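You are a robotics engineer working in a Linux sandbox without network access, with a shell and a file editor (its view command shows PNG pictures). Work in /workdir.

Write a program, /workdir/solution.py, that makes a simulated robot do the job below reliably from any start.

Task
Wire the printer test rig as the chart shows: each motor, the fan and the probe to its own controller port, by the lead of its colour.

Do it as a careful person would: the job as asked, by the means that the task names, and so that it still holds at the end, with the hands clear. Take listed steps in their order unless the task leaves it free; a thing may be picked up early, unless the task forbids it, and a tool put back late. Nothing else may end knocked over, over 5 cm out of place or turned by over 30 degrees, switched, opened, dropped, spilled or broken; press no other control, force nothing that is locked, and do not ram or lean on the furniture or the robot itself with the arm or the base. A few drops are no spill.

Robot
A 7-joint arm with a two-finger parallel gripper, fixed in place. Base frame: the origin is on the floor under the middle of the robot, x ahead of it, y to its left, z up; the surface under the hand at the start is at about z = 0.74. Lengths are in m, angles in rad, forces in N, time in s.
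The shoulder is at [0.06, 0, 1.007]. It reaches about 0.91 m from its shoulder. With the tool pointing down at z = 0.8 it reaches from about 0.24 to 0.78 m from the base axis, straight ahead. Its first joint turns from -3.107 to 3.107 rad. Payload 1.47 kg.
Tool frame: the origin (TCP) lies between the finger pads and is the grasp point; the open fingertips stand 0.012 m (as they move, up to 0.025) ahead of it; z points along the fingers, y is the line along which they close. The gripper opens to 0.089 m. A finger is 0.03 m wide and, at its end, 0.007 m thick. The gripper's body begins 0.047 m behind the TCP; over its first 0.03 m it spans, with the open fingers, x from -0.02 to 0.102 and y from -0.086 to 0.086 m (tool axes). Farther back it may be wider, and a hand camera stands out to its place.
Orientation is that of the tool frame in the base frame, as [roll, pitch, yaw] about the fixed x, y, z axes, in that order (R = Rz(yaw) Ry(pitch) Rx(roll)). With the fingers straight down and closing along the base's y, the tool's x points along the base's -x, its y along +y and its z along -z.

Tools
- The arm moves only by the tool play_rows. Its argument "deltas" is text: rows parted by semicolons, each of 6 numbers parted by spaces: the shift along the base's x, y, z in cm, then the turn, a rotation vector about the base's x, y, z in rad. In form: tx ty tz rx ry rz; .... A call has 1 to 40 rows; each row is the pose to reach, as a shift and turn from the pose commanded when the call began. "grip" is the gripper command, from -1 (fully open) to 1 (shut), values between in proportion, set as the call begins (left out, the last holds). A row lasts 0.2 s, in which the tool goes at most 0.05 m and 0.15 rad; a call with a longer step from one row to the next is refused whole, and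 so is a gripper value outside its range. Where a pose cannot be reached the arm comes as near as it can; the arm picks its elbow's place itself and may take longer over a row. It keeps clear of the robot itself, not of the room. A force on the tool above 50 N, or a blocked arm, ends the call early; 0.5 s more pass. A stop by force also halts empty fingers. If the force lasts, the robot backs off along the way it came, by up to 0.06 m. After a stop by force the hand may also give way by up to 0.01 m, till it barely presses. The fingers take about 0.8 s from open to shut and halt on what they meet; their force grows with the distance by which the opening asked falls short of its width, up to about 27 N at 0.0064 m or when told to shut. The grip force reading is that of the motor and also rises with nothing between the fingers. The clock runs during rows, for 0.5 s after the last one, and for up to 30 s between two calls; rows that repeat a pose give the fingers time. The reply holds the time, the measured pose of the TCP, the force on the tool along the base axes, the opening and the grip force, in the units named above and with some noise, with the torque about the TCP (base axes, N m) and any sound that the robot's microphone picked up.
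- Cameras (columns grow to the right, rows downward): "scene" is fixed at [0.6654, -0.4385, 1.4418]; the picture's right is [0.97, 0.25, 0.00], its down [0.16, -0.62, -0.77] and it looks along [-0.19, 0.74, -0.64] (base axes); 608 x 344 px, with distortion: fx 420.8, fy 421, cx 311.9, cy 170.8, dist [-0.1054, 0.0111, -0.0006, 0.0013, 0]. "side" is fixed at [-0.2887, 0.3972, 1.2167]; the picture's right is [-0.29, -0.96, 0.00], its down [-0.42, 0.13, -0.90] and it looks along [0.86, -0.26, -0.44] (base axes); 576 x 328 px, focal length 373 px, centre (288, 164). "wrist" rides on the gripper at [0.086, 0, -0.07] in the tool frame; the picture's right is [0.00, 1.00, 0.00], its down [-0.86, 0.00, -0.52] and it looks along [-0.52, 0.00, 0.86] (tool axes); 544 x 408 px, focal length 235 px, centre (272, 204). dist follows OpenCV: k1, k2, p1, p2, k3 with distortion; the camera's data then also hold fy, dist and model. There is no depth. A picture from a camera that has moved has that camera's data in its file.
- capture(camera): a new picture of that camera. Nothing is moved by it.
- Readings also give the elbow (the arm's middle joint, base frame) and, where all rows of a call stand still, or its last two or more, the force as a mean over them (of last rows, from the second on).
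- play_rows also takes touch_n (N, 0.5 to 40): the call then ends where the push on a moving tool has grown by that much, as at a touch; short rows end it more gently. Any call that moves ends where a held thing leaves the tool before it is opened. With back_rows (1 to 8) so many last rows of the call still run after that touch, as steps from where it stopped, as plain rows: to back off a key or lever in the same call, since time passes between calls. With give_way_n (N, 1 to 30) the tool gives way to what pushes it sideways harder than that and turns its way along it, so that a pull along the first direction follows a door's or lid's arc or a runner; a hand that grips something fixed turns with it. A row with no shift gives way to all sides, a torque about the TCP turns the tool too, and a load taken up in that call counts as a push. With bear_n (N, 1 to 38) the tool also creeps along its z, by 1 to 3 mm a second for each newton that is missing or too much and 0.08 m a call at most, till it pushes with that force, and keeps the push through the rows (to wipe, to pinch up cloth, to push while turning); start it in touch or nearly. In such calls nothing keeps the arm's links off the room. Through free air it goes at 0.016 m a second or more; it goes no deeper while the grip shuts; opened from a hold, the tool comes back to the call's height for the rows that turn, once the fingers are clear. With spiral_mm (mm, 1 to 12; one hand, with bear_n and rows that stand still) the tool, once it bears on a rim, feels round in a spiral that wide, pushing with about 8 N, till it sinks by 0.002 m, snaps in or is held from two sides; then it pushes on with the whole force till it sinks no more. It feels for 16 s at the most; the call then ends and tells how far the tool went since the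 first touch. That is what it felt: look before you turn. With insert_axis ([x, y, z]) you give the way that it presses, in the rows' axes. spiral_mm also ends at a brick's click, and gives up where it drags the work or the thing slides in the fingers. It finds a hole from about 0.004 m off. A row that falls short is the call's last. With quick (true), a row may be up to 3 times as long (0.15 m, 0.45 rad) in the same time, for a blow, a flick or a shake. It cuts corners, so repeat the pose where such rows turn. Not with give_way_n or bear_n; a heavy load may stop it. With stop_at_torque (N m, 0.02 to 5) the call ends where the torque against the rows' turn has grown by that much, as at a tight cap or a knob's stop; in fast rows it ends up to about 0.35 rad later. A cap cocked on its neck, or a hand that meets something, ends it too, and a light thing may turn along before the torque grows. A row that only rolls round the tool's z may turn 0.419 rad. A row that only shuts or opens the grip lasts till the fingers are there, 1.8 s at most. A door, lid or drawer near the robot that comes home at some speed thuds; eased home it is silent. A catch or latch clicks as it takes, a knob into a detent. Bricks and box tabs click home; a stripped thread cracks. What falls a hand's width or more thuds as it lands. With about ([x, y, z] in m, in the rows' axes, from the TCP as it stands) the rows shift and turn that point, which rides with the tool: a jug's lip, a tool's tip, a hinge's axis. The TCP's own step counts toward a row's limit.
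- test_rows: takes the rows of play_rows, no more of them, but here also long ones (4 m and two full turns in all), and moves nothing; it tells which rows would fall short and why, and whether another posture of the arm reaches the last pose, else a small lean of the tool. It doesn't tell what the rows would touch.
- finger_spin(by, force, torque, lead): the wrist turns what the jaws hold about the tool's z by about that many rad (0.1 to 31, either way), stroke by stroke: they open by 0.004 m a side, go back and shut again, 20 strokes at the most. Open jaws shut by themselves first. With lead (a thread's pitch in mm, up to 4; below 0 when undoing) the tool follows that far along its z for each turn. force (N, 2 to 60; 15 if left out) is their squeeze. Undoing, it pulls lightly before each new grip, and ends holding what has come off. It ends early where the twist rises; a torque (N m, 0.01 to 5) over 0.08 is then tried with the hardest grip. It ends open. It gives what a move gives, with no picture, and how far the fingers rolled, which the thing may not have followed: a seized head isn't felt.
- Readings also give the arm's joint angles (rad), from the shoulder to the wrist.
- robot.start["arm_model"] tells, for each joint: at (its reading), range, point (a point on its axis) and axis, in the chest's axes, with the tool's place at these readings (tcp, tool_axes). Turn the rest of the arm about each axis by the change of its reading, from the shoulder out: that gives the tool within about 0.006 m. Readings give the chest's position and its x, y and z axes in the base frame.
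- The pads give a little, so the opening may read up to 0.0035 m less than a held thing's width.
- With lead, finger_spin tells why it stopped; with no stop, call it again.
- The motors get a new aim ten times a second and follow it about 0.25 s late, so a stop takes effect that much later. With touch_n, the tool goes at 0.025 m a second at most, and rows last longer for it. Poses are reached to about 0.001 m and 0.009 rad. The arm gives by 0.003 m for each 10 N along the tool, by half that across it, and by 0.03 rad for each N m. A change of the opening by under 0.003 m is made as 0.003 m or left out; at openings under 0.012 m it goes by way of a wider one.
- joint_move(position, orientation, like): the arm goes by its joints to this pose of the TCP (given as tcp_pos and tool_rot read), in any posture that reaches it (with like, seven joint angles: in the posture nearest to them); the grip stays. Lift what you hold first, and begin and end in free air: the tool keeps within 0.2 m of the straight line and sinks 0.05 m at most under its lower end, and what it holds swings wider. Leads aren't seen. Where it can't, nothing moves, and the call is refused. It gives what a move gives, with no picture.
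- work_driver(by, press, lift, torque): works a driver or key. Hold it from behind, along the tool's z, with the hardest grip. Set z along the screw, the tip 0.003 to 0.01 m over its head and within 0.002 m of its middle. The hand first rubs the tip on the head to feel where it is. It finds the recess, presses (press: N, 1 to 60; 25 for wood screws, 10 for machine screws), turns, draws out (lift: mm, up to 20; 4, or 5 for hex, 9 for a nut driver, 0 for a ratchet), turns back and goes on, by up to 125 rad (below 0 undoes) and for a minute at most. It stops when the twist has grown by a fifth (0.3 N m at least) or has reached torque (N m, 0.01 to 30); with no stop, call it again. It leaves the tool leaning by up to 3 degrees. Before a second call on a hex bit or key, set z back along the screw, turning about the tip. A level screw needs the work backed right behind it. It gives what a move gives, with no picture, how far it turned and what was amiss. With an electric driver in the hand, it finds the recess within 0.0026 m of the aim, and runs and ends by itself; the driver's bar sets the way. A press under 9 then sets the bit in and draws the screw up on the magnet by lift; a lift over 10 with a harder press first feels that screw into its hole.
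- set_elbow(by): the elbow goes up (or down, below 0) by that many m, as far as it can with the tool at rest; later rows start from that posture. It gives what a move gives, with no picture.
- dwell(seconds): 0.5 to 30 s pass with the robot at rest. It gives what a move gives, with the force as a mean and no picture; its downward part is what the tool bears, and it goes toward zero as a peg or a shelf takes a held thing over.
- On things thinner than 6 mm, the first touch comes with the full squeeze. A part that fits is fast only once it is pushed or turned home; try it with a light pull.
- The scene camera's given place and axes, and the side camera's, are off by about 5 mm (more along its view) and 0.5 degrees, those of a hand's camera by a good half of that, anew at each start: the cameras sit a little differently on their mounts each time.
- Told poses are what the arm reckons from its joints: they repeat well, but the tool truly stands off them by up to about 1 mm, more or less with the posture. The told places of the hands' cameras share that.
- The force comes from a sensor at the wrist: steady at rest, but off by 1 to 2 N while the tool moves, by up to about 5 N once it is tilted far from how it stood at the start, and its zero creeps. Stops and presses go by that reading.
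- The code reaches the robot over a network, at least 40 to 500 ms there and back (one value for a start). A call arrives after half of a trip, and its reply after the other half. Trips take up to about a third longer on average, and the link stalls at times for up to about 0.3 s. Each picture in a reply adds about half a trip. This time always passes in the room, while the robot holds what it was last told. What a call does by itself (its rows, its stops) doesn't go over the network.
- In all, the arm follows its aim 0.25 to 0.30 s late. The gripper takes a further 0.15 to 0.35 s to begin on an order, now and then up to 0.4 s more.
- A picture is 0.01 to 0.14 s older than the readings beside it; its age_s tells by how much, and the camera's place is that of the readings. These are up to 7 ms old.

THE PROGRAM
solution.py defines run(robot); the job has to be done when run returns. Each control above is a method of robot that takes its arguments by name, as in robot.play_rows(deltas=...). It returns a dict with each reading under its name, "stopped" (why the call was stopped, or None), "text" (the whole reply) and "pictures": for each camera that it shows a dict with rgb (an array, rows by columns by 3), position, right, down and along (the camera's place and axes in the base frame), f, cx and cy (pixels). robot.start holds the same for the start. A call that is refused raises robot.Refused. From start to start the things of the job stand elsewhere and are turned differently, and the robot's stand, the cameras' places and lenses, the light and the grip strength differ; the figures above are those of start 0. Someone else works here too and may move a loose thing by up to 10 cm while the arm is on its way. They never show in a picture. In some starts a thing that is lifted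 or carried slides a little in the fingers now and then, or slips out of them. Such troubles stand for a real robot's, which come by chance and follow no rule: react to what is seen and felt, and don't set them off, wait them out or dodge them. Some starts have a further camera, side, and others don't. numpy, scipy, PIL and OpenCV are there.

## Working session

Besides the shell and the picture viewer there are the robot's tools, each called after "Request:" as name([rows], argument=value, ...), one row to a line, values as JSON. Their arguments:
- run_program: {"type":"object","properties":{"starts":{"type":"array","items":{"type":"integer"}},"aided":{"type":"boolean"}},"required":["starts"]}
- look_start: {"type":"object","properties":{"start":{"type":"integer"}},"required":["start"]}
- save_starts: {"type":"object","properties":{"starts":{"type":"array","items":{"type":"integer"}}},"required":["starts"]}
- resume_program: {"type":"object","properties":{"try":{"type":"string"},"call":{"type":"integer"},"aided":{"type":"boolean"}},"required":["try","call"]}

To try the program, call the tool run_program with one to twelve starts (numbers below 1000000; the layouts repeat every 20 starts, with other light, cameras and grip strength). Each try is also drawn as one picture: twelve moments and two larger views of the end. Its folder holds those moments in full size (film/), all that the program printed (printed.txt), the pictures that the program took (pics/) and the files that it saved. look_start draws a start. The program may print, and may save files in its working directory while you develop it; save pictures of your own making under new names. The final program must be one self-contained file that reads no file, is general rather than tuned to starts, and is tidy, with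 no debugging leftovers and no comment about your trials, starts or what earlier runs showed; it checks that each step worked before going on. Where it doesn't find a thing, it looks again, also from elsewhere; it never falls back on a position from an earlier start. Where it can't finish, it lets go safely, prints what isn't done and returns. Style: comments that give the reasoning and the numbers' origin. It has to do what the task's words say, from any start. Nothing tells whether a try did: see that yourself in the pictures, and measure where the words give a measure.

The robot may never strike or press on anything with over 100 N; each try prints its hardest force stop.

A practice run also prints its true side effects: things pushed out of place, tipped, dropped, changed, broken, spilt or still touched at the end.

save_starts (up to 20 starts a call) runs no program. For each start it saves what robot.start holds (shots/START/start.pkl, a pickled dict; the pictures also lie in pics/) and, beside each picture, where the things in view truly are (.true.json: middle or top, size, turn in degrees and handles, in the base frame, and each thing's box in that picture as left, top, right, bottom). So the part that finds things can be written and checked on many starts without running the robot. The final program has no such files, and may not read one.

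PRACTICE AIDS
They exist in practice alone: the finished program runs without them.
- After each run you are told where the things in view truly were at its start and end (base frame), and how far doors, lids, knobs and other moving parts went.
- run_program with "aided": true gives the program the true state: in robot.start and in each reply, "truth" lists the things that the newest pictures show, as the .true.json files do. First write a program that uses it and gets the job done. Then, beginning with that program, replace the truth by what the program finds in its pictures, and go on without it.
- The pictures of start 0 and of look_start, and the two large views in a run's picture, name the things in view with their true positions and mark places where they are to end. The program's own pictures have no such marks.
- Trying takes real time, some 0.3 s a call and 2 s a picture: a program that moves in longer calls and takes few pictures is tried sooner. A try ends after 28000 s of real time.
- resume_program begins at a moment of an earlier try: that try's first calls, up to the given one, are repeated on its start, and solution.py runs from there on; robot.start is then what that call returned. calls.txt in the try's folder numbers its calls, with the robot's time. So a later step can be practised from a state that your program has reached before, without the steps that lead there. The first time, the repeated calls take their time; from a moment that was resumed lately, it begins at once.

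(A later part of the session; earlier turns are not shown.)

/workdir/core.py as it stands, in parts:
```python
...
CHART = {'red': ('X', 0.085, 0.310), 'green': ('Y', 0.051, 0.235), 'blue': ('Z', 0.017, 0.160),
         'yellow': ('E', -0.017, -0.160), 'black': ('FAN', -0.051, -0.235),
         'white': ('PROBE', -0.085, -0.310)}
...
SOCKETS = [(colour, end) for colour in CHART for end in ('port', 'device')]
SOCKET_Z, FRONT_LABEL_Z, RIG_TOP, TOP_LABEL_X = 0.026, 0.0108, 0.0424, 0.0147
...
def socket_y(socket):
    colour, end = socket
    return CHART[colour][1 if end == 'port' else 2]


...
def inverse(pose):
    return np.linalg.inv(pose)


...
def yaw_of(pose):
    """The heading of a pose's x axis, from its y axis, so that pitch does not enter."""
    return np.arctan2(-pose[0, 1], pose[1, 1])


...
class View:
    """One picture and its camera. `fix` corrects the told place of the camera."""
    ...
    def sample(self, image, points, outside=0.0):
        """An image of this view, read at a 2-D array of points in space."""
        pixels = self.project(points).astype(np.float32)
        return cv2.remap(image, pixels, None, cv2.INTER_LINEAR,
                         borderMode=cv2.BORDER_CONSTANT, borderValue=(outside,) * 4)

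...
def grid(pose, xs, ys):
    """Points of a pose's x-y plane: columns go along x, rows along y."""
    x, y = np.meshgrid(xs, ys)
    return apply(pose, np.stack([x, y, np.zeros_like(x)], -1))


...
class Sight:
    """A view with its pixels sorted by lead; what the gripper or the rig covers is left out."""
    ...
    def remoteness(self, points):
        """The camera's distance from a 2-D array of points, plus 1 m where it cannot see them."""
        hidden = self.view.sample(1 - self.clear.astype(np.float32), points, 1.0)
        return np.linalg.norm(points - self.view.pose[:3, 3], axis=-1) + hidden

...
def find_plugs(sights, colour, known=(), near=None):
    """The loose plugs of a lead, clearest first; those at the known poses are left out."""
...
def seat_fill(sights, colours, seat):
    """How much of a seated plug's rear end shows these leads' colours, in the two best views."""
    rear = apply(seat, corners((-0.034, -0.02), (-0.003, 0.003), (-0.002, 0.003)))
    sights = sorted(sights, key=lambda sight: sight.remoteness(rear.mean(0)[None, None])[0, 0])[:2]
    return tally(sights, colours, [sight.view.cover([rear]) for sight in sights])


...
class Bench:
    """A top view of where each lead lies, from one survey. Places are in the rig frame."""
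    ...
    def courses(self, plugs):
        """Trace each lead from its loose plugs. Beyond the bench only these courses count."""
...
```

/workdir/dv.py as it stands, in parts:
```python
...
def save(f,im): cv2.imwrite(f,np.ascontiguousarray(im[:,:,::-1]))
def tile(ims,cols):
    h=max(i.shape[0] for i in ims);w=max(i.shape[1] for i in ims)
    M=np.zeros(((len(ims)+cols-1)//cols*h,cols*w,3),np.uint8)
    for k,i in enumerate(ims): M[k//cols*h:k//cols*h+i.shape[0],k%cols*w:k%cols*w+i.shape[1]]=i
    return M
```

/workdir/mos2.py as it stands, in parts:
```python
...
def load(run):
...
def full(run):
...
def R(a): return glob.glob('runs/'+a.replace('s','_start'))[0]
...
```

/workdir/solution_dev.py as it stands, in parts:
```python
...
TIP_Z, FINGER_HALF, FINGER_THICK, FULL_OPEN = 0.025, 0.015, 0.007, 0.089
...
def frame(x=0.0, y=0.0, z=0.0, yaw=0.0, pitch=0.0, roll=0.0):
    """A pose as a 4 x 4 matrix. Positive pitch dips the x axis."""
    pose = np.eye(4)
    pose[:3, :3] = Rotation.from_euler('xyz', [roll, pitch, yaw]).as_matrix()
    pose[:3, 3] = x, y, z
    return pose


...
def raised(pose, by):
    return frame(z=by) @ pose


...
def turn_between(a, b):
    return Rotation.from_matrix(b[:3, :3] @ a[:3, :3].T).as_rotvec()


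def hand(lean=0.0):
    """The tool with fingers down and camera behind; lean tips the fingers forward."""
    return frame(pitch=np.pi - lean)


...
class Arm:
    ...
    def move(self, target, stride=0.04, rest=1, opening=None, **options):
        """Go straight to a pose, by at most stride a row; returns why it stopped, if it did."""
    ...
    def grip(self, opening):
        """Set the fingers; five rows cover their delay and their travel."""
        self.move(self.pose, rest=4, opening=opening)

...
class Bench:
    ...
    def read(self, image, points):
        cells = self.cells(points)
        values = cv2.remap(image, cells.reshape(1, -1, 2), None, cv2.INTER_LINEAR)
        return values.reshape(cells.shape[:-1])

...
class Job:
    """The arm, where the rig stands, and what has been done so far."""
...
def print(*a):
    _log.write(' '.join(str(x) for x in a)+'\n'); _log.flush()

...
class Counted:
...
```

View /workdir/v/a.png

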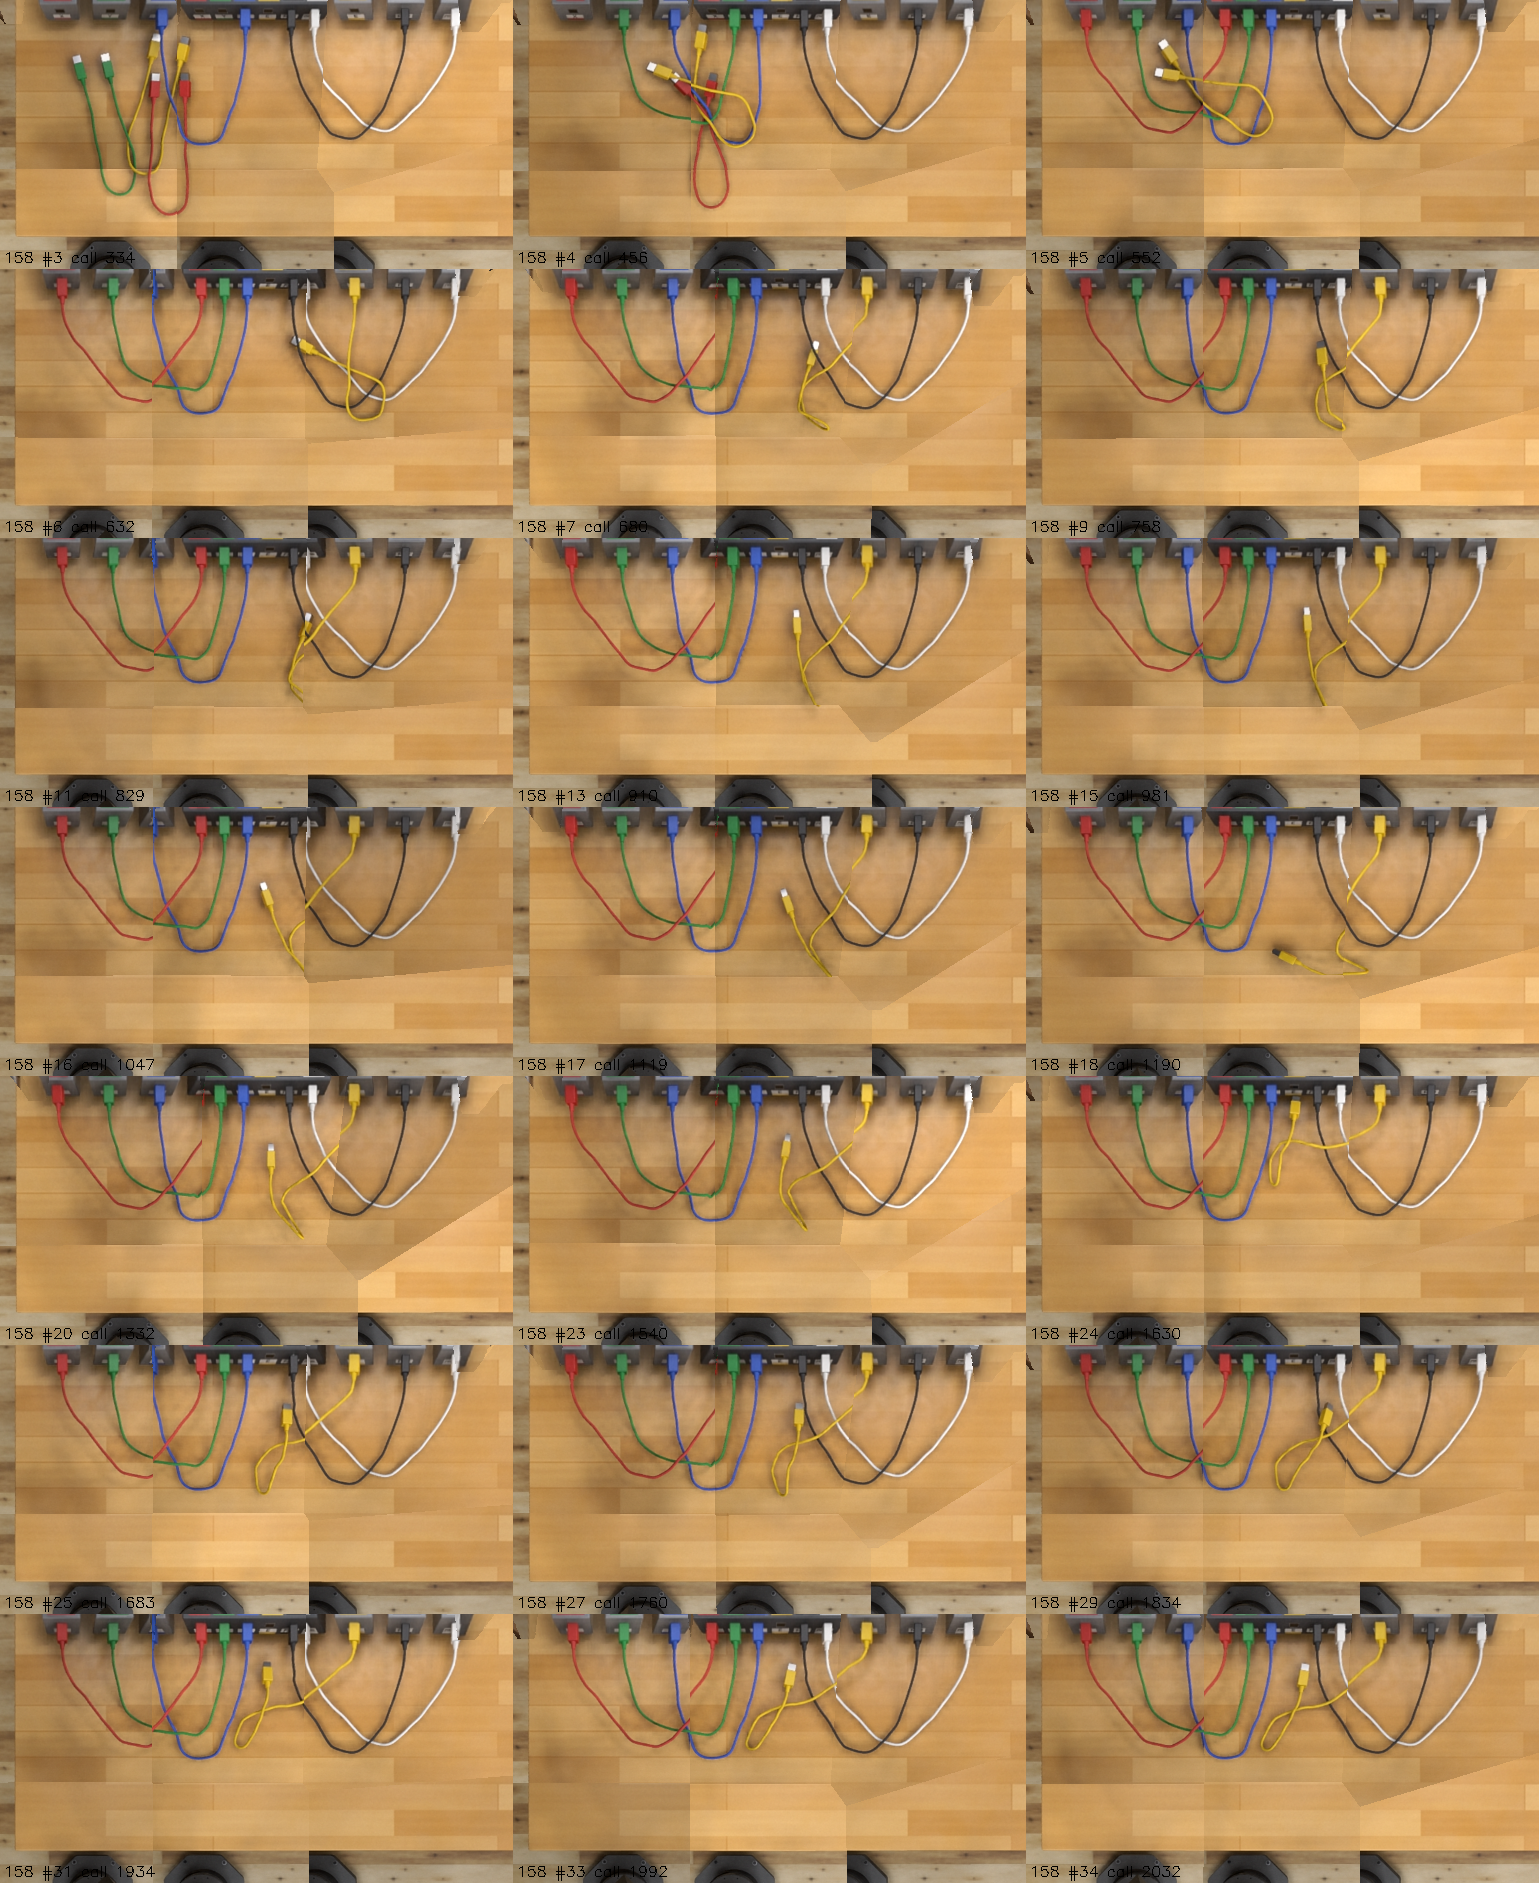

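```bash
cd /workdir && sed -n '228,262p' runs/025_start154/calls.txt | tr '\n' ';'; echo; python3 - <<'E'
from mos2 import *
run=R('025s154'); rig,fix,mount=pickle.load(open(run+'/cal.pkl','rb'))
fs=sorted(glob.glob(run+'/pics/*_wrist.png'),key=lambda f:int(f.split('/')[-1].split('_')[0]))
for f in fs:
    n=int(f.split('/')[-1].split('_')[0])
    if 190<n<800:
        d=json.load(open(f[:-4]+'.json')); d['rgb']=np.zeros((1,1,3),np.uint8); t=inverse(rig)@View(d,fix,mount).tool
        print(n,np.round(t[:3,3],2),int(np.degrees(yaw_of(t))),end=' | ')
print(); print(list(json.load(open(fs[5][:-4]+'.json')).keys()))
E
grep -v "play_rows$\|test_rows$\|capture$" runs/025_start154/calls.txt runs/025_start161/calls.txt | cut -c1-200; python3 mos2.py 025s154:1,2,3,4,5,6
```

```text
228 456.1 s play_rows;229 457.9 s play_rows;230 459.7 s play_rows;231 461.1 s play_rows;232 461.4 s test_rows;233 463.5 s play_rows;234 463.8 s capture;235 464.2 s test_rows;236 465.6 s play_rows;237 468.0 s play_rows;238 474.1 s joint_move;239 474.3 s test_rows;240 477.7 s play_rows;241 478.0 s capture;242 478.4 s test_rows;243 481.1 s play_rows;244 481.4 s capture;245 481.8 s test_rows;246 483.2 s play_rows;247 486.6 s play_rows;248 491.8 s joint_move;249 492.1 s test_rows;250 494.6 s play_rows;251 494.9 s capture;252 495.4 s test_rows;253 497.4 s play_rows;254 497.6 s capture;255 498.1 s test_rows;256 500.1 s play_rows;257 500.3 s capture;258 505.7 s test_rows;259 507.1 s play_rows;260 509.9 s play_rows;261 515.5 s joint_move;262 515.8 s test_rows;
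218 [-0.09  0.29  0.2 ] 0 | 221 [-0.25  0.29  0.2 ] 0 | 224 [-0.25  0.04  0.2 ] 0 | 228 [-0.09  0.04  0.2 ] 0 | 235 [-0.1  -0.18  0.2 ] 0 | 238 [-0.25 -0.21  0.2 ] 0 | 259 [-0.09  0.11  0.2 ] 0 | 262 [-0.08  0.18  0.08] 4 | 272 [-0.09  0.21  0.2 ] 0 | 279 [-0.25  0.21  0.2 ] 0 | 283 [-0.25 -0.04  0.2 ] 0 | 290 [-0.09 -0.04  0.2 ] 0 | 293 [-0.11 -0.2   0.2 ] 0 | 296 [-0.25 -0.29  0.2 ] 0 | 321 [-0.09  0.19  0.2 ] 0 | 324 [-0.07  0.26  0.08] 2 | 353 [-0.09  0.19  0.2 ] 0 | 356 [-0.07  0.15  0.08] 3 | 385 [-0.09  0.21  0.2 ] 0 | 388 [-0.25  0.21  0.2 ] 0 | 391 [-0.25 -0.04  0.2 ] 0 | 394 [-0.09 -0.04  0.2 ] 0 | 402 [-0.11 -0.2   0.2 ] 0 | 405 [-0.25 -0.29  0.2 ] 0 | 424 [-0.09 -0.03  0.2 ] 0 | 427 [-0.1   0.02  0.08] 2 | 456 [-0.09 -0.03  0.2 ] 0 | 460 [-0.08 -0.09  0.08] -13 | 486 [-0.11 -0.2   0.2 ] 0 | 489 [-0.25 -0.29  0.2 ] 0 | 492 [-0.25 -0.04  0.2 ] 0 | 495 [-0.09 -0.04  0.2 ] 0 | 498 [-0.09  0.21  0.2 ] 0 | 505 [-0.25  0.21  0.2 ] 0 | 529 [-0.09  0.08  0.2 ] 0 | 532 [-0.07  0.15  0.08] -1 | 558 [-0.09  0.08  0.2 ] 0 | 561 [-0.06  0.04  0.08] -14 | 592 [-0.09  0.25  0.2 ] 0 | 595 [-0.25  0.25  0.2 ] 0 | 598 [-0.25  0.    0.2 ] 0 | 605 [-0.09  0.    0.2 ] 0 | 608 [-0.11 -0.19  0.2 ] 0 | 611 [-0.25 -0.25  0.2 ] 0 | 630 [-0.15 -0.24  0.2 ] 0 | 633 [-0.16 -0.34  0.08] -7 | 653 [-0.14 -0.25  0.2 ] 0 | 656 [-0.15 -0.22  0.08] 21 | 687 [-0.11 -0.19  0.2 ] 0 | 690 [-0.25 -0.25  0.2 ] 0 | 693 [-0.25  0.    0.2 ] 0 | 696 [-0.09  0.    0.2 ] 0 | 703 [-0.09  0.25  0.2 ] 0 | 706 [-0.25  0.25  0.2 ] 0 | 729 [-0.09 -0.12  0.2 ] 0 | 732 [-0.1  -0.06  0.08] 7 | 758 [-0.09 -0.12  0.2 ] 0 | 761 [-0.12 -0.2   0.08] -31 | 787 [-0.11 -0.19  0.2 ] 0 | 790 [-0.25 -0.25  0.2 ] 0 | 794 [-0.25  0.    0.2 ] 0 | 797 [-0.09  0.    0.2 ] 0 | 
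['position', 'right', 'down', 'along', 'f', 'cx', 'cy', 'age_s']
runs/025_start154/calls.txt:5 12.4 s joint_move
runs/025_start154/calls.txt:48 61.6 s joint_move
runs/025_start154/calls.txt:58 85.5 s joint_move
runs/025_start154/calls.txt:102 199.1 s joint_move
runs/025_start154/calls.txt:106 207.8 s joint_move
runs/025_start154/calls.txt:120 228.5 s joint_move
runs/025_start154/calls.txt:133 247.0 s joint_move
runs/025_start154/calls.txt:137 255.8 s joint_move
runs/025_start154/calls.txt:198 373.8 s joint_move
runs/025_start154/calls.txt:238 474.1 s joint_move
runs/025_start154/calls.txt:248 491.8 s joint_move
runs/025_start154/calls.txt:261 515.5 s joint_move
runs/025_start154/calls.txt:353 708.3 s joint_move
runs/025_start154/calls.txt:452 913.9 s joint_move
runs/025_start154/calls.txt:459 931.3 s joint_move
runs/025_start154/calls.txt:535 1089.7 s joint_move
runs/025_start154/calls.txt:548 1110.0 s joint_move
runs/025_start154/calls.txt:643 1310.5 s joint_move
runs/025_start154/calls.txt:653 1329.4 s joint_move
runs/025_start154/calls.txt:741 1522.1 s joint_move
runs/025_start161/calls.txt:32 47.2 s joint_move
runs/025_start161/calls.txt:140 275.2 s joint_move
runs/025_start161/calls.txt:221 461.5 s joint_move
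```

View /workdir/v/a.png

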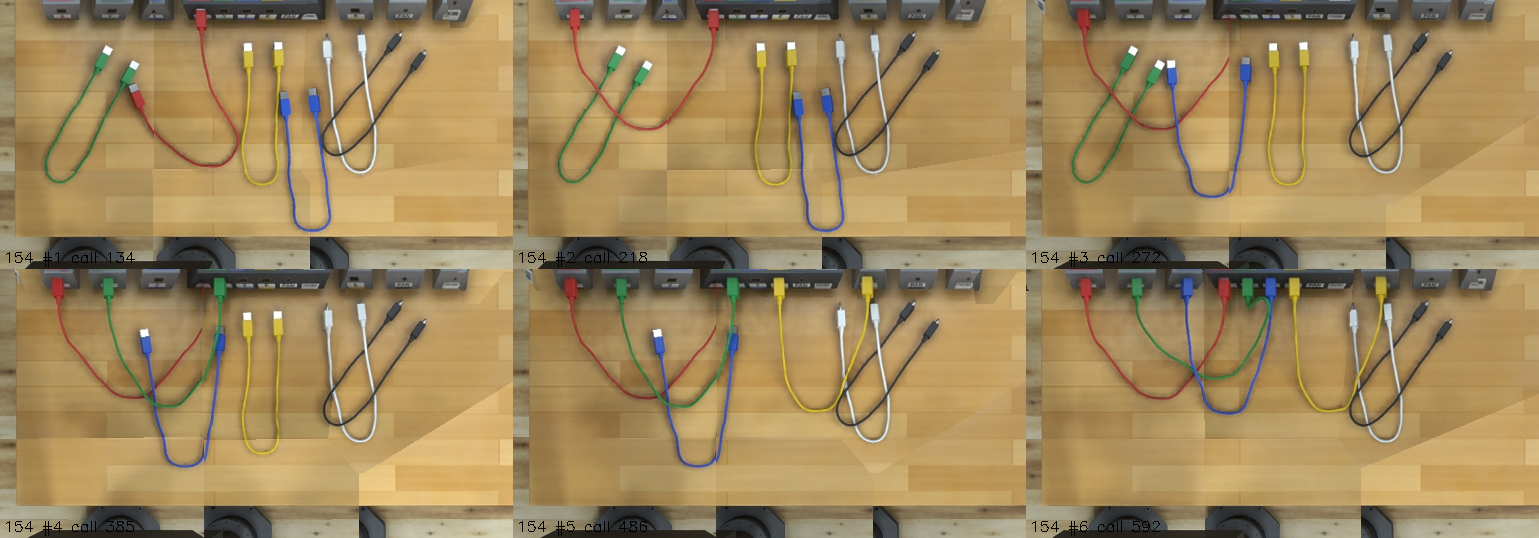

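```bash
cd /workdir && python3 - <<'E'
import glob
run='runs/025_start154'
fs=sorted(int(f.split('/')[-1].split('_')[0]) for f in glob.glob(run+'/pics/*_wrist.png'))
L=[l.split() for l in open(run+'/calls.txt')]
caps=[l for l in L if l[3]=='capture']
print(len(fs),len(caps))
for f,c in zip(fs[-len(caps):],caps):
    if 550<f<600: print(f,c)
i=[int(c[0]) for f,c in zip(fs[-len(caps):],caps) if f==561][0]
print('; '.join(' '.join(l) for l in L[i-1:i+36]))
E
```

```text
92 91
558 ['505', '1038.3', 's', 'capture']
561 ['508', '1041.0', 's', 'capture']
592 ['538', '1093.6', 's', 'capture']
595 ['541', '1096.3', 's', 'capture']
598 ['544', '1099.5', 's', 'capture']
508 1041.0 s capture; 509 1041.5 s test_rows; 510 1042.7 s play_rows; 511 1044.1 s play_rows; 512 1046.1 s play_rows; 513 1048.3 s play_rows; 514 1050.0 s play_rows; 515 1052.5 s play_rows; 516 1055.8 s play_rows; 517 1057.8 s play_rows; 518 1059.0 s play_rows; 519 1060.5 s play_rows; 520 1065.7 s play_rows; 521 1066.9 s play_rows; 522 1068.1 s play_rows; 523 1069.3 s play_rows; 524 1070.5 s play_rows; 525 1071.7 s play_rows; 526 1072.9 s play_rows; 527 1074.1 s play_rows; 528 1076.3 s play_rows; 529 1077.7 s play_rows; 530 1078.0 s test_rows; 531 1079.6 s play_rows; 532 1079.8 s test_rows; 533 1081.2 s play_rows; 534 1083.8 s play_rows; 535 1089.7 s joint_move; 536 1090.0 s test_rows; 537 1093.4 s play_rows; 538 1093.6 s capture; 539 1094.1 s test_rows; 540 1096.1 s play_rows; 541 1096.3 s capture; 542 1096.8 s test_rows; 543 1099.2 s play_rows; 544 1099.5 s capture
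```

```bash
cd /workdir && python3 - <<'E'
import pickle
cal=[x.tolist() for x in pickle.load(open('runs/025_start154/cal.pkl','rb'))]
s=open('solution_dev.py').read()+'''
CAL=%r
def run(robot):
    robot.start['pictures']=robot.capture(camera='wrist')['pictures']
    j=Job(Counted(robot)); j.rig,j.fix,j.mount=[np.array(x) for x in CAL]; arm=j.arm
    def show(w,pics=True):
        if pics: robot.capture(camera='wrist'); robot.capture(camera='scene')
        print(w,(inverse(j.rig)@arm.pose)[:3,3],round(np.degrees(yaw_of(inverse(j.rig)@arm.pose))),arm.opening,j.rig[:3,:3].T@arm.force,np.round(arm.state['joint angles'],2))
    show('start')
    arm.grip(0.022); show('open')
    print(arm.move(raised(arm.pose,0.05))); show('up')
    a=arm.pose; t=j.rig@frame(-0.09,0.21,0.2)@hand(-0.22)
    for k in (1,2,3,4,5,6):
        p=frame(*(a[:3,3]+(t[:3,3]-a[:3,3])*k/6)); p[:3,:3]=Rotation.from_rotvec(turn_between(a,t)*k/6).as_matrix()@a[:3,:3]
        st=arm.move(p,touch_n=6,opening=FULL_OPEN); print(st); show('way',k in (2,4) or bool(st))
        if st: break
'''%(cal,)
open('solution.py','w').write(s)
E
```

```text
(no output)
```

Request:
resume_program(try="025_start154", call=527)

```text
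start 154: the program ran to its end; ended at 1083 s after 12 calls; force stops 0; side effects: rig green lead is still touched; picture: runs/026_start154/film.png
truly, at the start (base frame, m): red lead middle [0.161, 0.465, 0.743]; red plug middle [0.107, 0.577, 0.746], turned 15.0 degrees; red plug middle [0.153, 0.589, 0.746], turned 15.0 degrees; green lead middle [-0.043, 0.437, 0.743]; green plug middle [-0.005, 0.557, 0.746], turned -29.0 degrees; green plug middle [0.037, 0.533, 0.746], turned -29.0 degrees; blue lead middle [0.322, 0.365, 0.743]; blue plug middle [0.284, 0.484, 0.746], turned 7.0 degrees; blue plug middle [0.332, 0.49, 0.746], turned 7.0 degrees; yellow lead middle [0.245, 0.439, 0.743]; yellow plug middle [0.226, 0.561, 0.746], turned 2.0 degrees; yellow plug middle [0.274, 0.562, 0.746], turned 2.0 degrees; black lead middle [0.408, 0.474, 0.745]; black plug middle [0.463, 0.585, 0.746], turned -38.0 degrees; black plug middle [0.501, 0.555, 0.746], turned -35.0 degrees; white lead middle [0.395, 0.458, 0.743]
truly, at the end (base frame, m): red lead middle [0.041, 0.504, 0.751]; red plug middle [-0.07, 0.613, 0.766], turned 2.0 degrees; red plug middle [0.154, 0.612, 0.766], turned -2.0 degrees; green lead middle [0.127, 0.541, 0.774]; green plug middle [0.005, 0.613, 0.766], turned 2.0 degrees; green plug middle [0.188, 0.613, 0.767], turned -2.0 degrees; blue lead middle [0.15, 0.494, 0.754]; blue plug middle [0.08, 0.614, 0.766], turned 0.0 degrees; blue plug middle [0.223, 0.613, 0.766], turned 0.0 degrees; yellow lead middle [0.321, 0.495, 0.752]; yellow plug middle [0.257, 0.613, 0.766], turned 1.0 degrees; yellow plug middle [0.4, 0.614, 0.766], turned 0.0 degrees; black lead middle [0.409, 0.473, 0.745]; black plug middle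 [0.463, 0.584, 0.746], turned -38.0 degrees; black plug middle [0.501, 0.555, 0.746], turned -36.0 degrees; white lead middle [0.395, 0.458, 0.743]
```

```bash
cd /workdir && cp final.py solution.py && cut -c1-200 runs/026_start154/log.txt; python3 - <<'E'
import glob,cv2,numpy as np
fs=sorted(glob.glob('runs/026_start154/pics/*_wrist.png'),key=lambda f:int(f.split('/')[-1].split('_')[0]))[-5:]
print(fs)
ims=[cv2.imread(f) for f in fs[-4:]]
cv2.imwrite('v/a.png',np.vstack([np.hstack(ims[:2]),np.hstack(ims[2:])]))
E
```

```text
start [-0.02   0.016  0.047] 0 0.0153 [-3.801 -1.998 -0.6  ] [ 1.46  0.77 -0.19  1.47  0.14  0.98  2.8 ]
open [-0.02   0.018  0.047] 0 0.022 [-3.101 -1.298 -0.2  ] [ 1.46  0.77 -0.19  1.46  0.14  0.98  2.8 ]
None
up [-0.027  0.021  0.083] 1 0.0224 [ -9.799   2.106 -14.6  ] [ 1.47  0.71 -0.2   1.44  0.12  1.09  2.81]
stopped in row 1: the force on the tool changed by as much as was asked; the commanded pose now lies on the row's line, as far along as the tool got
way [-0.037  0.018  0.076] 1 0.084 [ -5.705  -9.297 -15.1  ] [ 1.48  0.71 -0.22  1.47  0.09  1.09  2.83]
['runs/026_start154/pics/582_wrist.png', 'runs/026_start154/pics/583_wrist.png', 'runs/026_start154/pics/586_wrist.png', 'runs/026_start154/pics/589_wrist.png', 'runs/026_start154/pics/592_wrist.png']
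```

View /workdir/v/a.png

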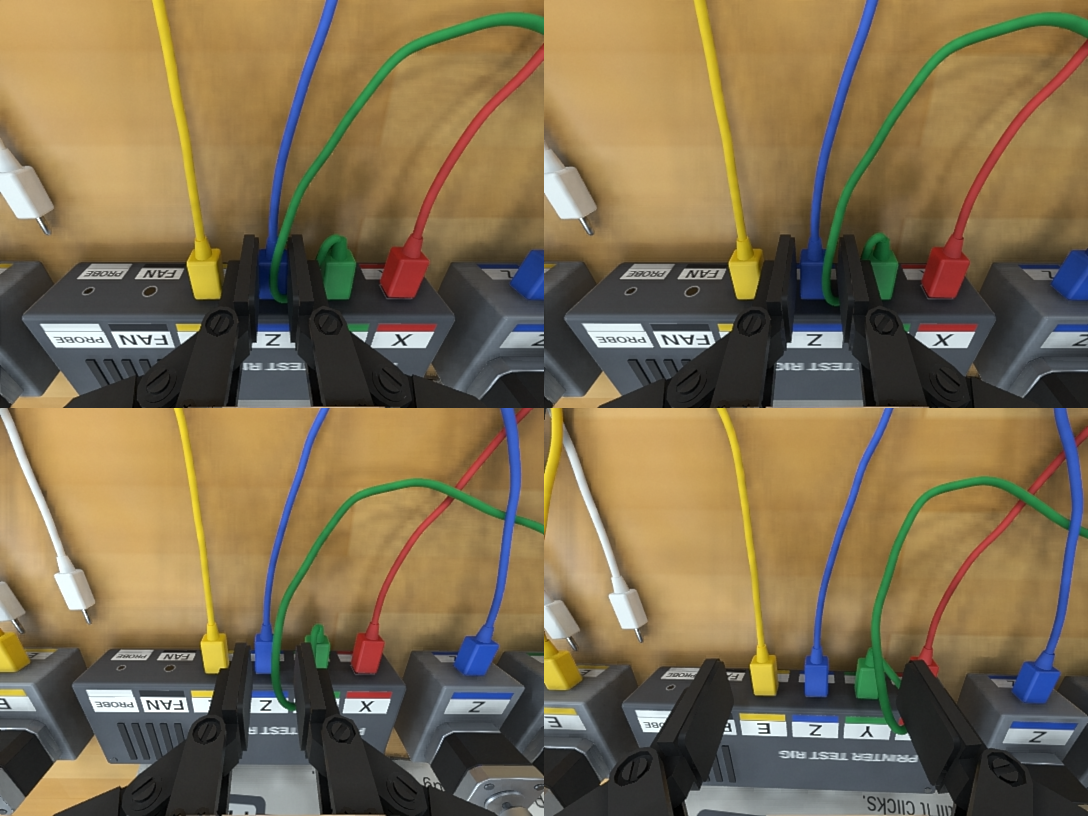

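```bash
cd /workdir && python3 - <<'E'
import pickle
cal=[x.tolist() for x in pickle.load(open('runs/025_start154/cal.pkl','rb'))]
s=open('solution_dev.py').read()+'''
CAL=%r
def run(robot):
    robot.start['pictures']=robot.capture(camera='wrist')['pictures']
    j=Job(Counted(robot)); j.rig,j.fix,j.mount=[np.array(x) for x in CAL]; arm=j.arm
    def show(w,pics=True):
        if pics: robot.capture(camera='wrist'); robot.capture(camera='scene')
        print(w,(inverse(j.rig)@arm.pose)[:3,3],arm.opening,j.rig[:3,:3].T@arm.force)
    def go(x,y,z,n=4):
        st=arm.move(frame(*(j.rig[:3,:3]@(x,y,z)))@arm.pose,touch_n=n); print(str(st)[:40]); show('go %%s'%%((x,y,z),))
    arm.grip(0.022); show('open',False)
    go(0,0,0.05)
    go(-0.05,0,0)
    go(0,0,0.05)
    go(-0.05,0,0)
    go(0,0,0.08)
'''%(cal,)
open('solution.py','w').write(s)
E
cat > lastpics.py <<'E'
import glob,cv2,numpy as np,sys
run=sorted(glob.glob('runs/*'))[-1]; n=int(sys.argv[1]); kind=sys.argv[2] if len(sys.argv)>2 else 'wrist'
fs=sorted(glob.glob(run+'/pics/*_%s.png'%kind),key=lambda f:int(f.split('/')[-1].split('_')[0]))[-n:]
ims=[cv2.imread(f) for f in fs]
while len(ims)%3: ims.append(0*ims[0])
cv2.imwrite('v/a.png',np.vstack([np.hstack(ims[i:i+3]) for i in range(0,len(ims),3)]))
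print(open(run+'/log.txt').read())
E
```

```text
(no output)
```

Request:
resume_program(try="025_start154", call=527)

```text
start 154: the program ran to its end; ended at 1096 s after 17 calls; force stops 0; side effects: none; picture: runs/027_start154/film.png
truly, at the start (base frame, m): red lead middle [0.161, 0.465, 0.743]; red plug middle [0.107, 0.577, 0.746], turned 15.0 degrees; red plug middle [0.153, 0.589, 0.746], turned 15.0 degrees; green lead middle [-0.043, 0.437, 0.743]; green plug middle [-0.005, 0.557, 0.746], turned -29.0 degrees; green plug middle [0.037, 0.533, 0.746], turned -29.0 degrees; blue lead middle [0.322, 0.365, 0.743]; blue plug middle [0.284, 0.484, 0.746], turned 7.0 degrees; blue plug middle [0.332, 0.49, 0.746], turned 7.0 degrees; yellow lead middle [0.245, 0.439, 0.743]; yellow plug middle [0.226, 0.561, 0.746], turned 2.0 degrees; yellow plug middle [0.274, 0.562, 0.746], turned 2.0 degrees; black lead middle [0.408, 0.474, 0.745]; black plug middle [0.463, 0.585, 0.746], turned -38.0 degrees; black plug middle [0.501, 0.555, 0.746], turned -35.0 degrees; white lead middle [0.395, 0.458, 0.743]
truly, at the end (base frame, m): red lead middle [0.041, 0.504, 0.751]; red plug middle [-0.07, 0.613, 0.766], turned 2.0 degrees; red plug middle [0.154, 0.612, 0.766], turned -2.0 degrees; green lead middle [0.134, 0.539, 0.763]; green plug middle [0.005, 0.613, 0.766], turned 2.0 degrees; green plug middle [0.189, 0.613, 0.766], turned 1.0 degrees; blue lead middle [0.15, 0.494, 0.754]; blue plug middle [0.08, 0.614, 0.766], turned 0.0 degrees; blue plug middle [0.223, 0.613, 0.766], turned 0.0 degrees; yellow lead middle [0.321, 0.495, 0.752]; yellow plug middle [0.257, 0.613, 0.766], turned 1.0 degrees; yellow plug middle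 [0.4, 0.614, 0.766], turned 0.0 degrees; black lead middle [0.409, 0.473, 0.745]; black plug middle [0.463, 0.584, 0.746], turned -38.0 degrees; black plug middle [0.501, 0.555, 0.746], turned -36.0 degrees; white lead middle [0.395, 0.458, 0.743]
```

```bash
cd /workdir && cp final.py solution.py && python3 lastpics.py 5
```

```text
open [-0.02   0.018  0.048] 0.022 [-3.101 -1.298 -0.2  ]
stopped in row 2: the force on the tool 
go (0, 0, 0.05) [-0.023  0.02   0.061] 0.022 [-2.    -0.299 -1.6  ]
None
go (-0.05, 0, 0) [-0.072  0.02   0.062] 0.022 [-0.1 -0.4 -0.3]
None
go (0, 0, 0.05) [-0.072  0.02   0.111] 0.022 [-0.1 -0.4 -0.5]
None
go (-0.05, 0, 0) [-0.122  0.02   0.112] 0.022 [-0.  -0.2 -0.3]
None
go (0, 0, 0.08) [-0.122  0.019  0.192] 0.022 [-0.1 -0.6 -0.4]
```

View /workdir/v/a.png

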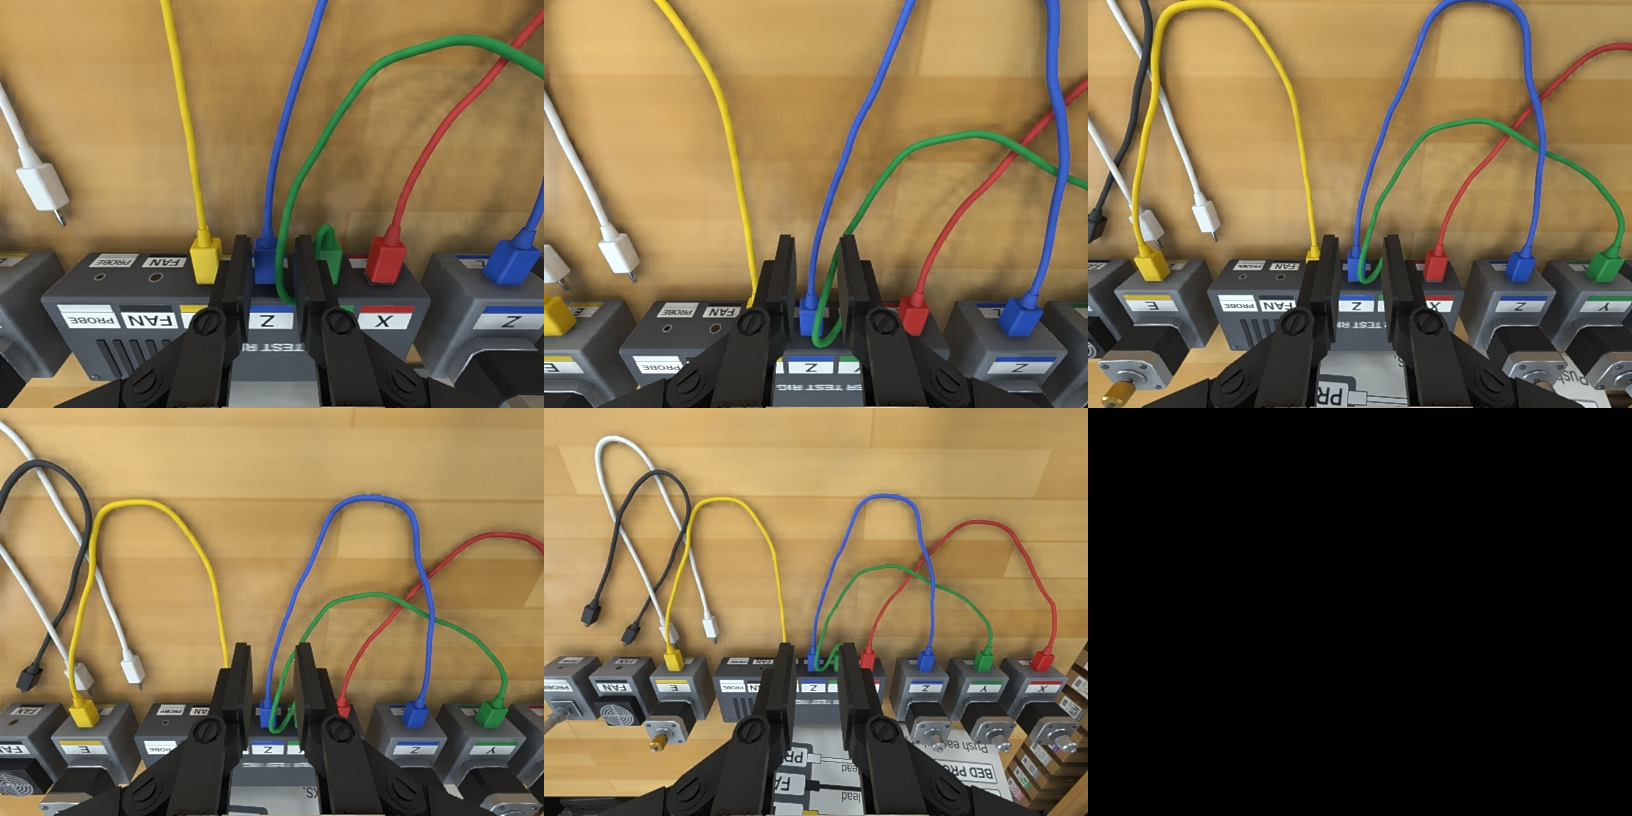

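```bash
cd /workdir && python3 mos2.py 025s160:0,1,2,3,4,5,6,7,8,9,10,12,14,15,16
```

```text
(no output)
```

View /workdir/v/a.png

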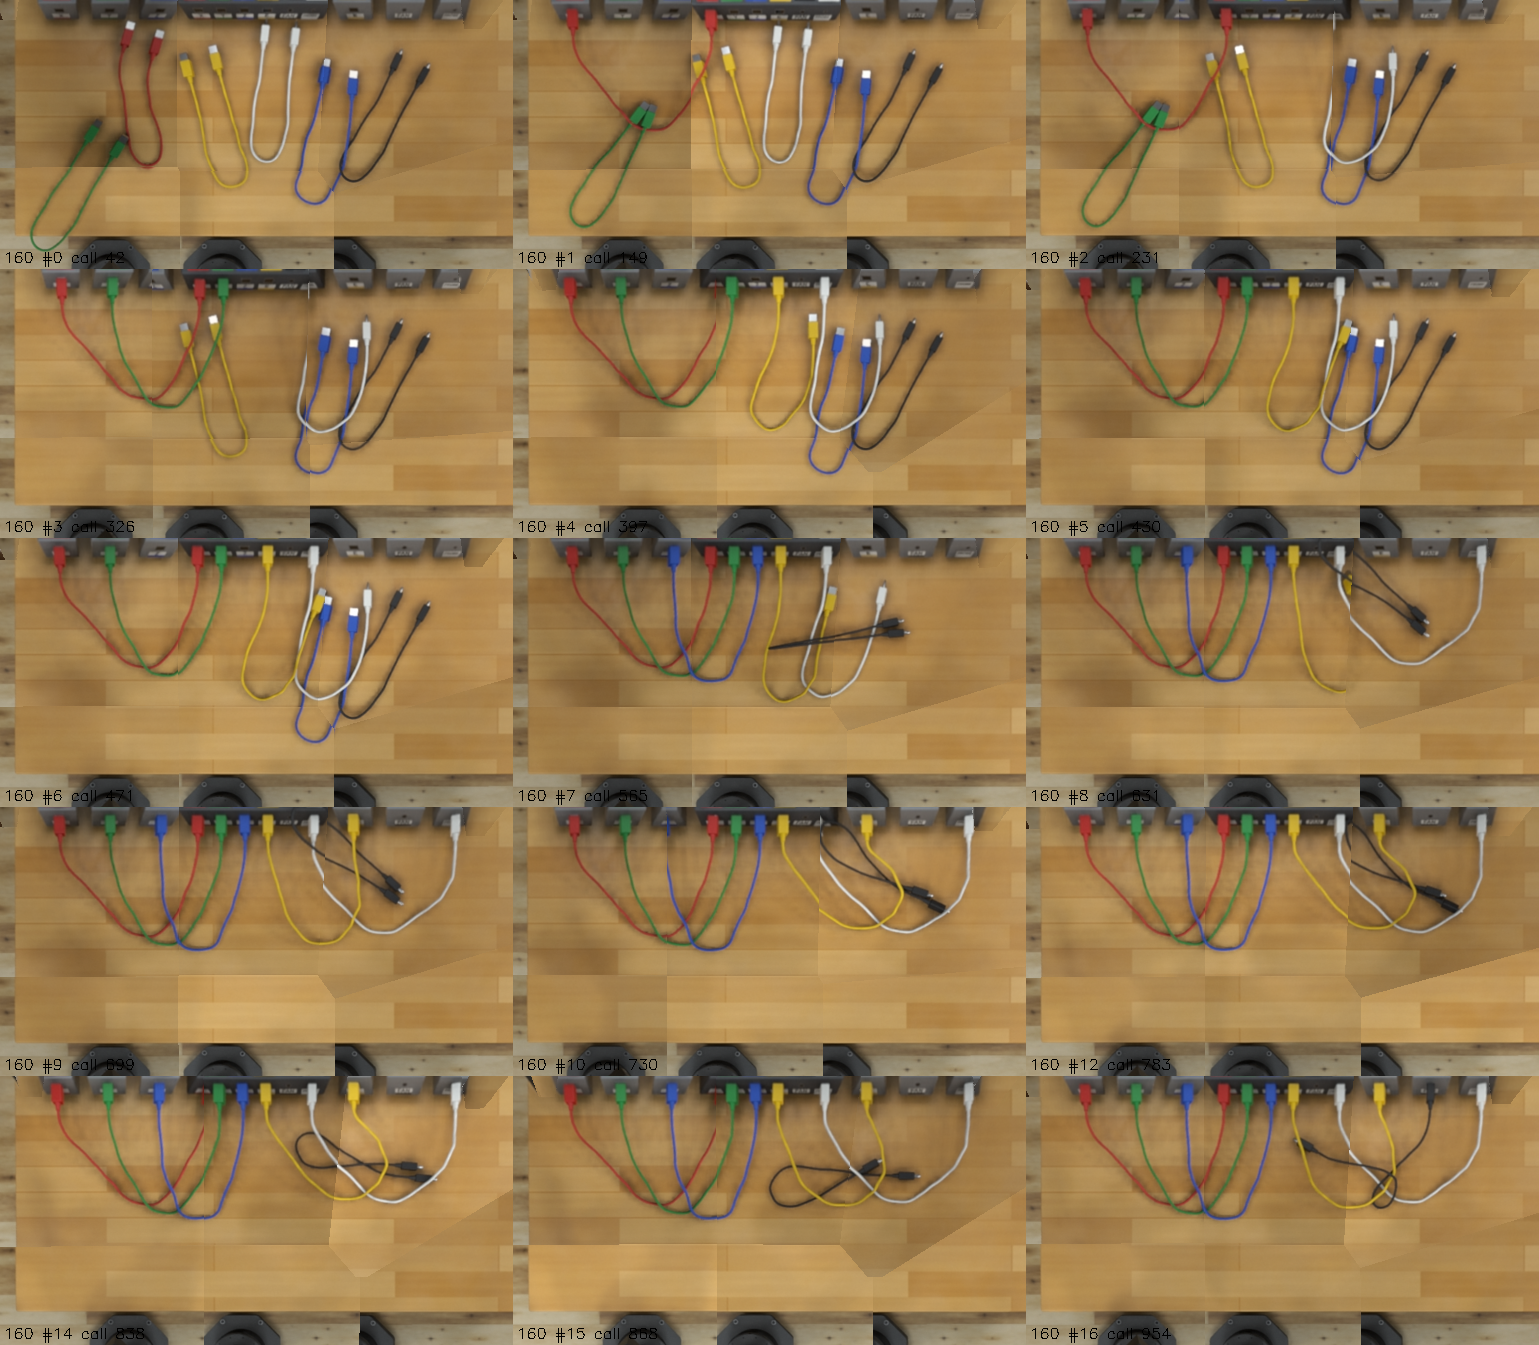

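```bash
cd /workdir && cat tb.py | head -40; cat > cache.py <<'E'
from tb import *
from mos2 import full,R,mosaic2
import multiprocessing as mp, os
def one(run):
    out=[]
    try: rig,SS=full(run)
    except Exception as e: return out
    for i,V in enumerate(SS[:5]):
        S=[Sight(v,rig) for v in V]; b=Bench(S,rig,np.array([0.06,0,1.0]))
        seat=lambda s:rig@frame(0,socket_y(s),SOCKET_Z)
        wired=[s for s in SOCKETS if seat_fill(S,[s[0]],seat(s))>0.6]
        P={c:find_plugs(S,c,[seat(s) for s in wired if s[0]==c])[:2-sum(s[0]==c for s in wired)] for c in CHART if sum(s[0]==c for s in wired)<2}
        C=b.courses(P)
        pts=grid(raised(rig,0.004),np.arange(-0.48,0.0001,0.001),np.arange(-0.46,0.4601,0.001))
        near=np.argmin([s.remoteness(pts) for s in S],0)
        rgb=np.choose(near[...,None],[s.view.sample(s.view.rgb,pts) for s in S])
        b.sights=None
        out.append(dict(run=run,i=i,b=b,C=C,wired=wired,rgb=rgb))
    pickle.dump(out,open('cache/'+run[5:]+'.pkl','wb'))
if __name__=='__main__':
    os.makedirs('cache',exist_ok=True); cv2.setNumThreads(1)
    runs=[r for r in sorted(glob.glob('runs/014*')+glob.glob('runs/021*')+glob.glob('runs/025*')) if os.path.exists(r+'/cal.pkl')]
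    with mp.Pool(2) as p: p.map(one,runs,1)
E
time OMP_NUM_THREADS=1 OPENBLAS_NUM_THREADS=1 timeout 570 python3 cache.py; ls cache | wc -l
```

```text
from mos import *
import time
COL={'red':(255,40,40),'green':(0,220,0),'blue':(60,90,255),'yellow':(255,230,0),'black':(160,0,200),'white':(255,255,255)}
def paint_bench(b):
    im=np.zeros(b.seen['red'].shape+(3,),np.float32)
    for c,m in b.seen.items(): im+=m[...,None]*COL[c]
    im=np.clip(im,0,255).astype(np.uint8).transpose(1,0,2)[::-1,::-1]
    return np.ascontiguousarray(cv2.resize(im,None,fx=1.5,fy=1.5))
def px(b,p): 
    p=np.asarray(p); return np.round(np.stack([(b.ys[-1]-p[...,1])/CELL*1.5+.25,(b.xs[-1]-p[...,0])/CELL*1.5+.25],-1)).astype(np.int32)
def views(run):
    rig=rig_of(run)
    mount=frame(0.086,0,-0.07); mount[:3,:3]=np.array([[0,1,0],[-0.857,0,-0.515],[-0.515,0,0.857]]).T
    V=[View(pic(f),None,mount,0.089) for f in sorted(glob.glob(run+'/pics/*_wrist.png'),key=lambda f:int(f.split('/')[-1].split('_')[0]))]
    return rig,[v for v in V if abs((inverse(rig)@v.tool)[2,3]-0.2)<0.006]
if __name__=='__main__':
    ims=[]
    for run in ('runs/011_start0','runs/011_start5'):
        rig,V=views(run)
        for k in (0,3):
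            S=[Sight(v,rig) for v in V[6*k:6*k+6]]; t=time.time(); b=Bench(S,rig); im=paint_bench(b)
            for c in CHART:
                P=find_plugs(S,c)[:2]
                if P:
                    p=b.trace(P[0]); q=px(b,p)
                    for i,u in enumerate(q): cv2.circle(im,tuple(map(int,u)),4 if i==len(q)//2 else 1,(0,255,255),1)
                    d=np.linalg.norm(p-apply(inverse(rig),P[-1].pose[:3,3])[:2],axis=1); print(c[:3],len(P),round(d[-1],3),end='; ')
            print(time.time()-t); ims.append(im)
    save('v/a.png',tile(ims,2))
35
real	5m47.831s
user	11m19.682s
sys	0m4.527s
```

```bash
cd /workdir && cat > cr.py <<'E'
from tb import *
import itertools
def dense(c): 
    t=np.arange(0,len(c)-1,1/3); return np.column_stack([np.interp(t,np.arange(len(c)),c[:,k]) for k in (0,1)])
ims=[];rows=[]
for f in sorted(glob.glob('cache/*.pkl')):
    seen_at=[]
    for d in pickle.load(open(f,'rb'))[:3]:
        b,C=d['b'],d['C']
        for A,B in itertools.combinations(C,2):
            a,bb=dense(C[A]),dense(C[B]); D=np.linalg.norm(a[:,None]-bb,axis=-1)
            close=np.flatnonzero(D.min(1)<0.003)
            if not len(close): continue
            for g in np.split(close,np.flatnonzero(np.diff(close)>1)+1):
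                i=g[D.min(1)[g].argmin()]; k=D[i].argmin()
                if any(n==(A,B) and np.linalg.norm(p-a[i])<0.01 for n,p in seen_at): continue
                seen_at.append(((A,B),a[i]))
                va=b.read(b.seen[A],a[g]); h=np.flatnonzero(D[g].min(0)<0.003); vb=b.read(b.seen[B],bb[h])
                r,c=int(round((a[i][1]+0.46)*1000)),int(round((a[i][0]+0.48)*1000))
                im=np.pad(d['rgb'],((30,30),(30,30),(0,0)))[max(r+12,0):r+48,max(c+12,0):c+48]
                if im.shape[:2]!=(36,36): continue
                im=cv2.resize(im,None,fx=2.75,fy=2.75,interpolation=cv2.INTER_CUBIC)
                cv2.putText(im,'%s%d %s%d'%(A[0],min(9,10*va.min()),'k' if B=='black' else B[0],min(9,10*vb.min())),(1,12),0,.45,(0,0,0) ,2)
                cv2.putText(im,'%s%d %s%d'%(A[0],min(9,10*va.min()),'k' if B=='black' else B[0],min(9,10*vb.min())),(1,12),0,.45,(255,255,255) ,1)
                rows.append((va.min(),im))
rows.sort(key=lambda r:r[0]); print(len(rows),np.histogram([r[0] for r in rows],np.linspace(0,1.001,11))[0])
ims=[r[1] for r in rows]; ims=ims[::max(1,int(np.ceil(len(ims)/150)))]
save('v/a.png',tile(ims,15))
E
python3 cr.py
```

```text
129 [49  1  1  0  2  0  1  9 26 40]
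```

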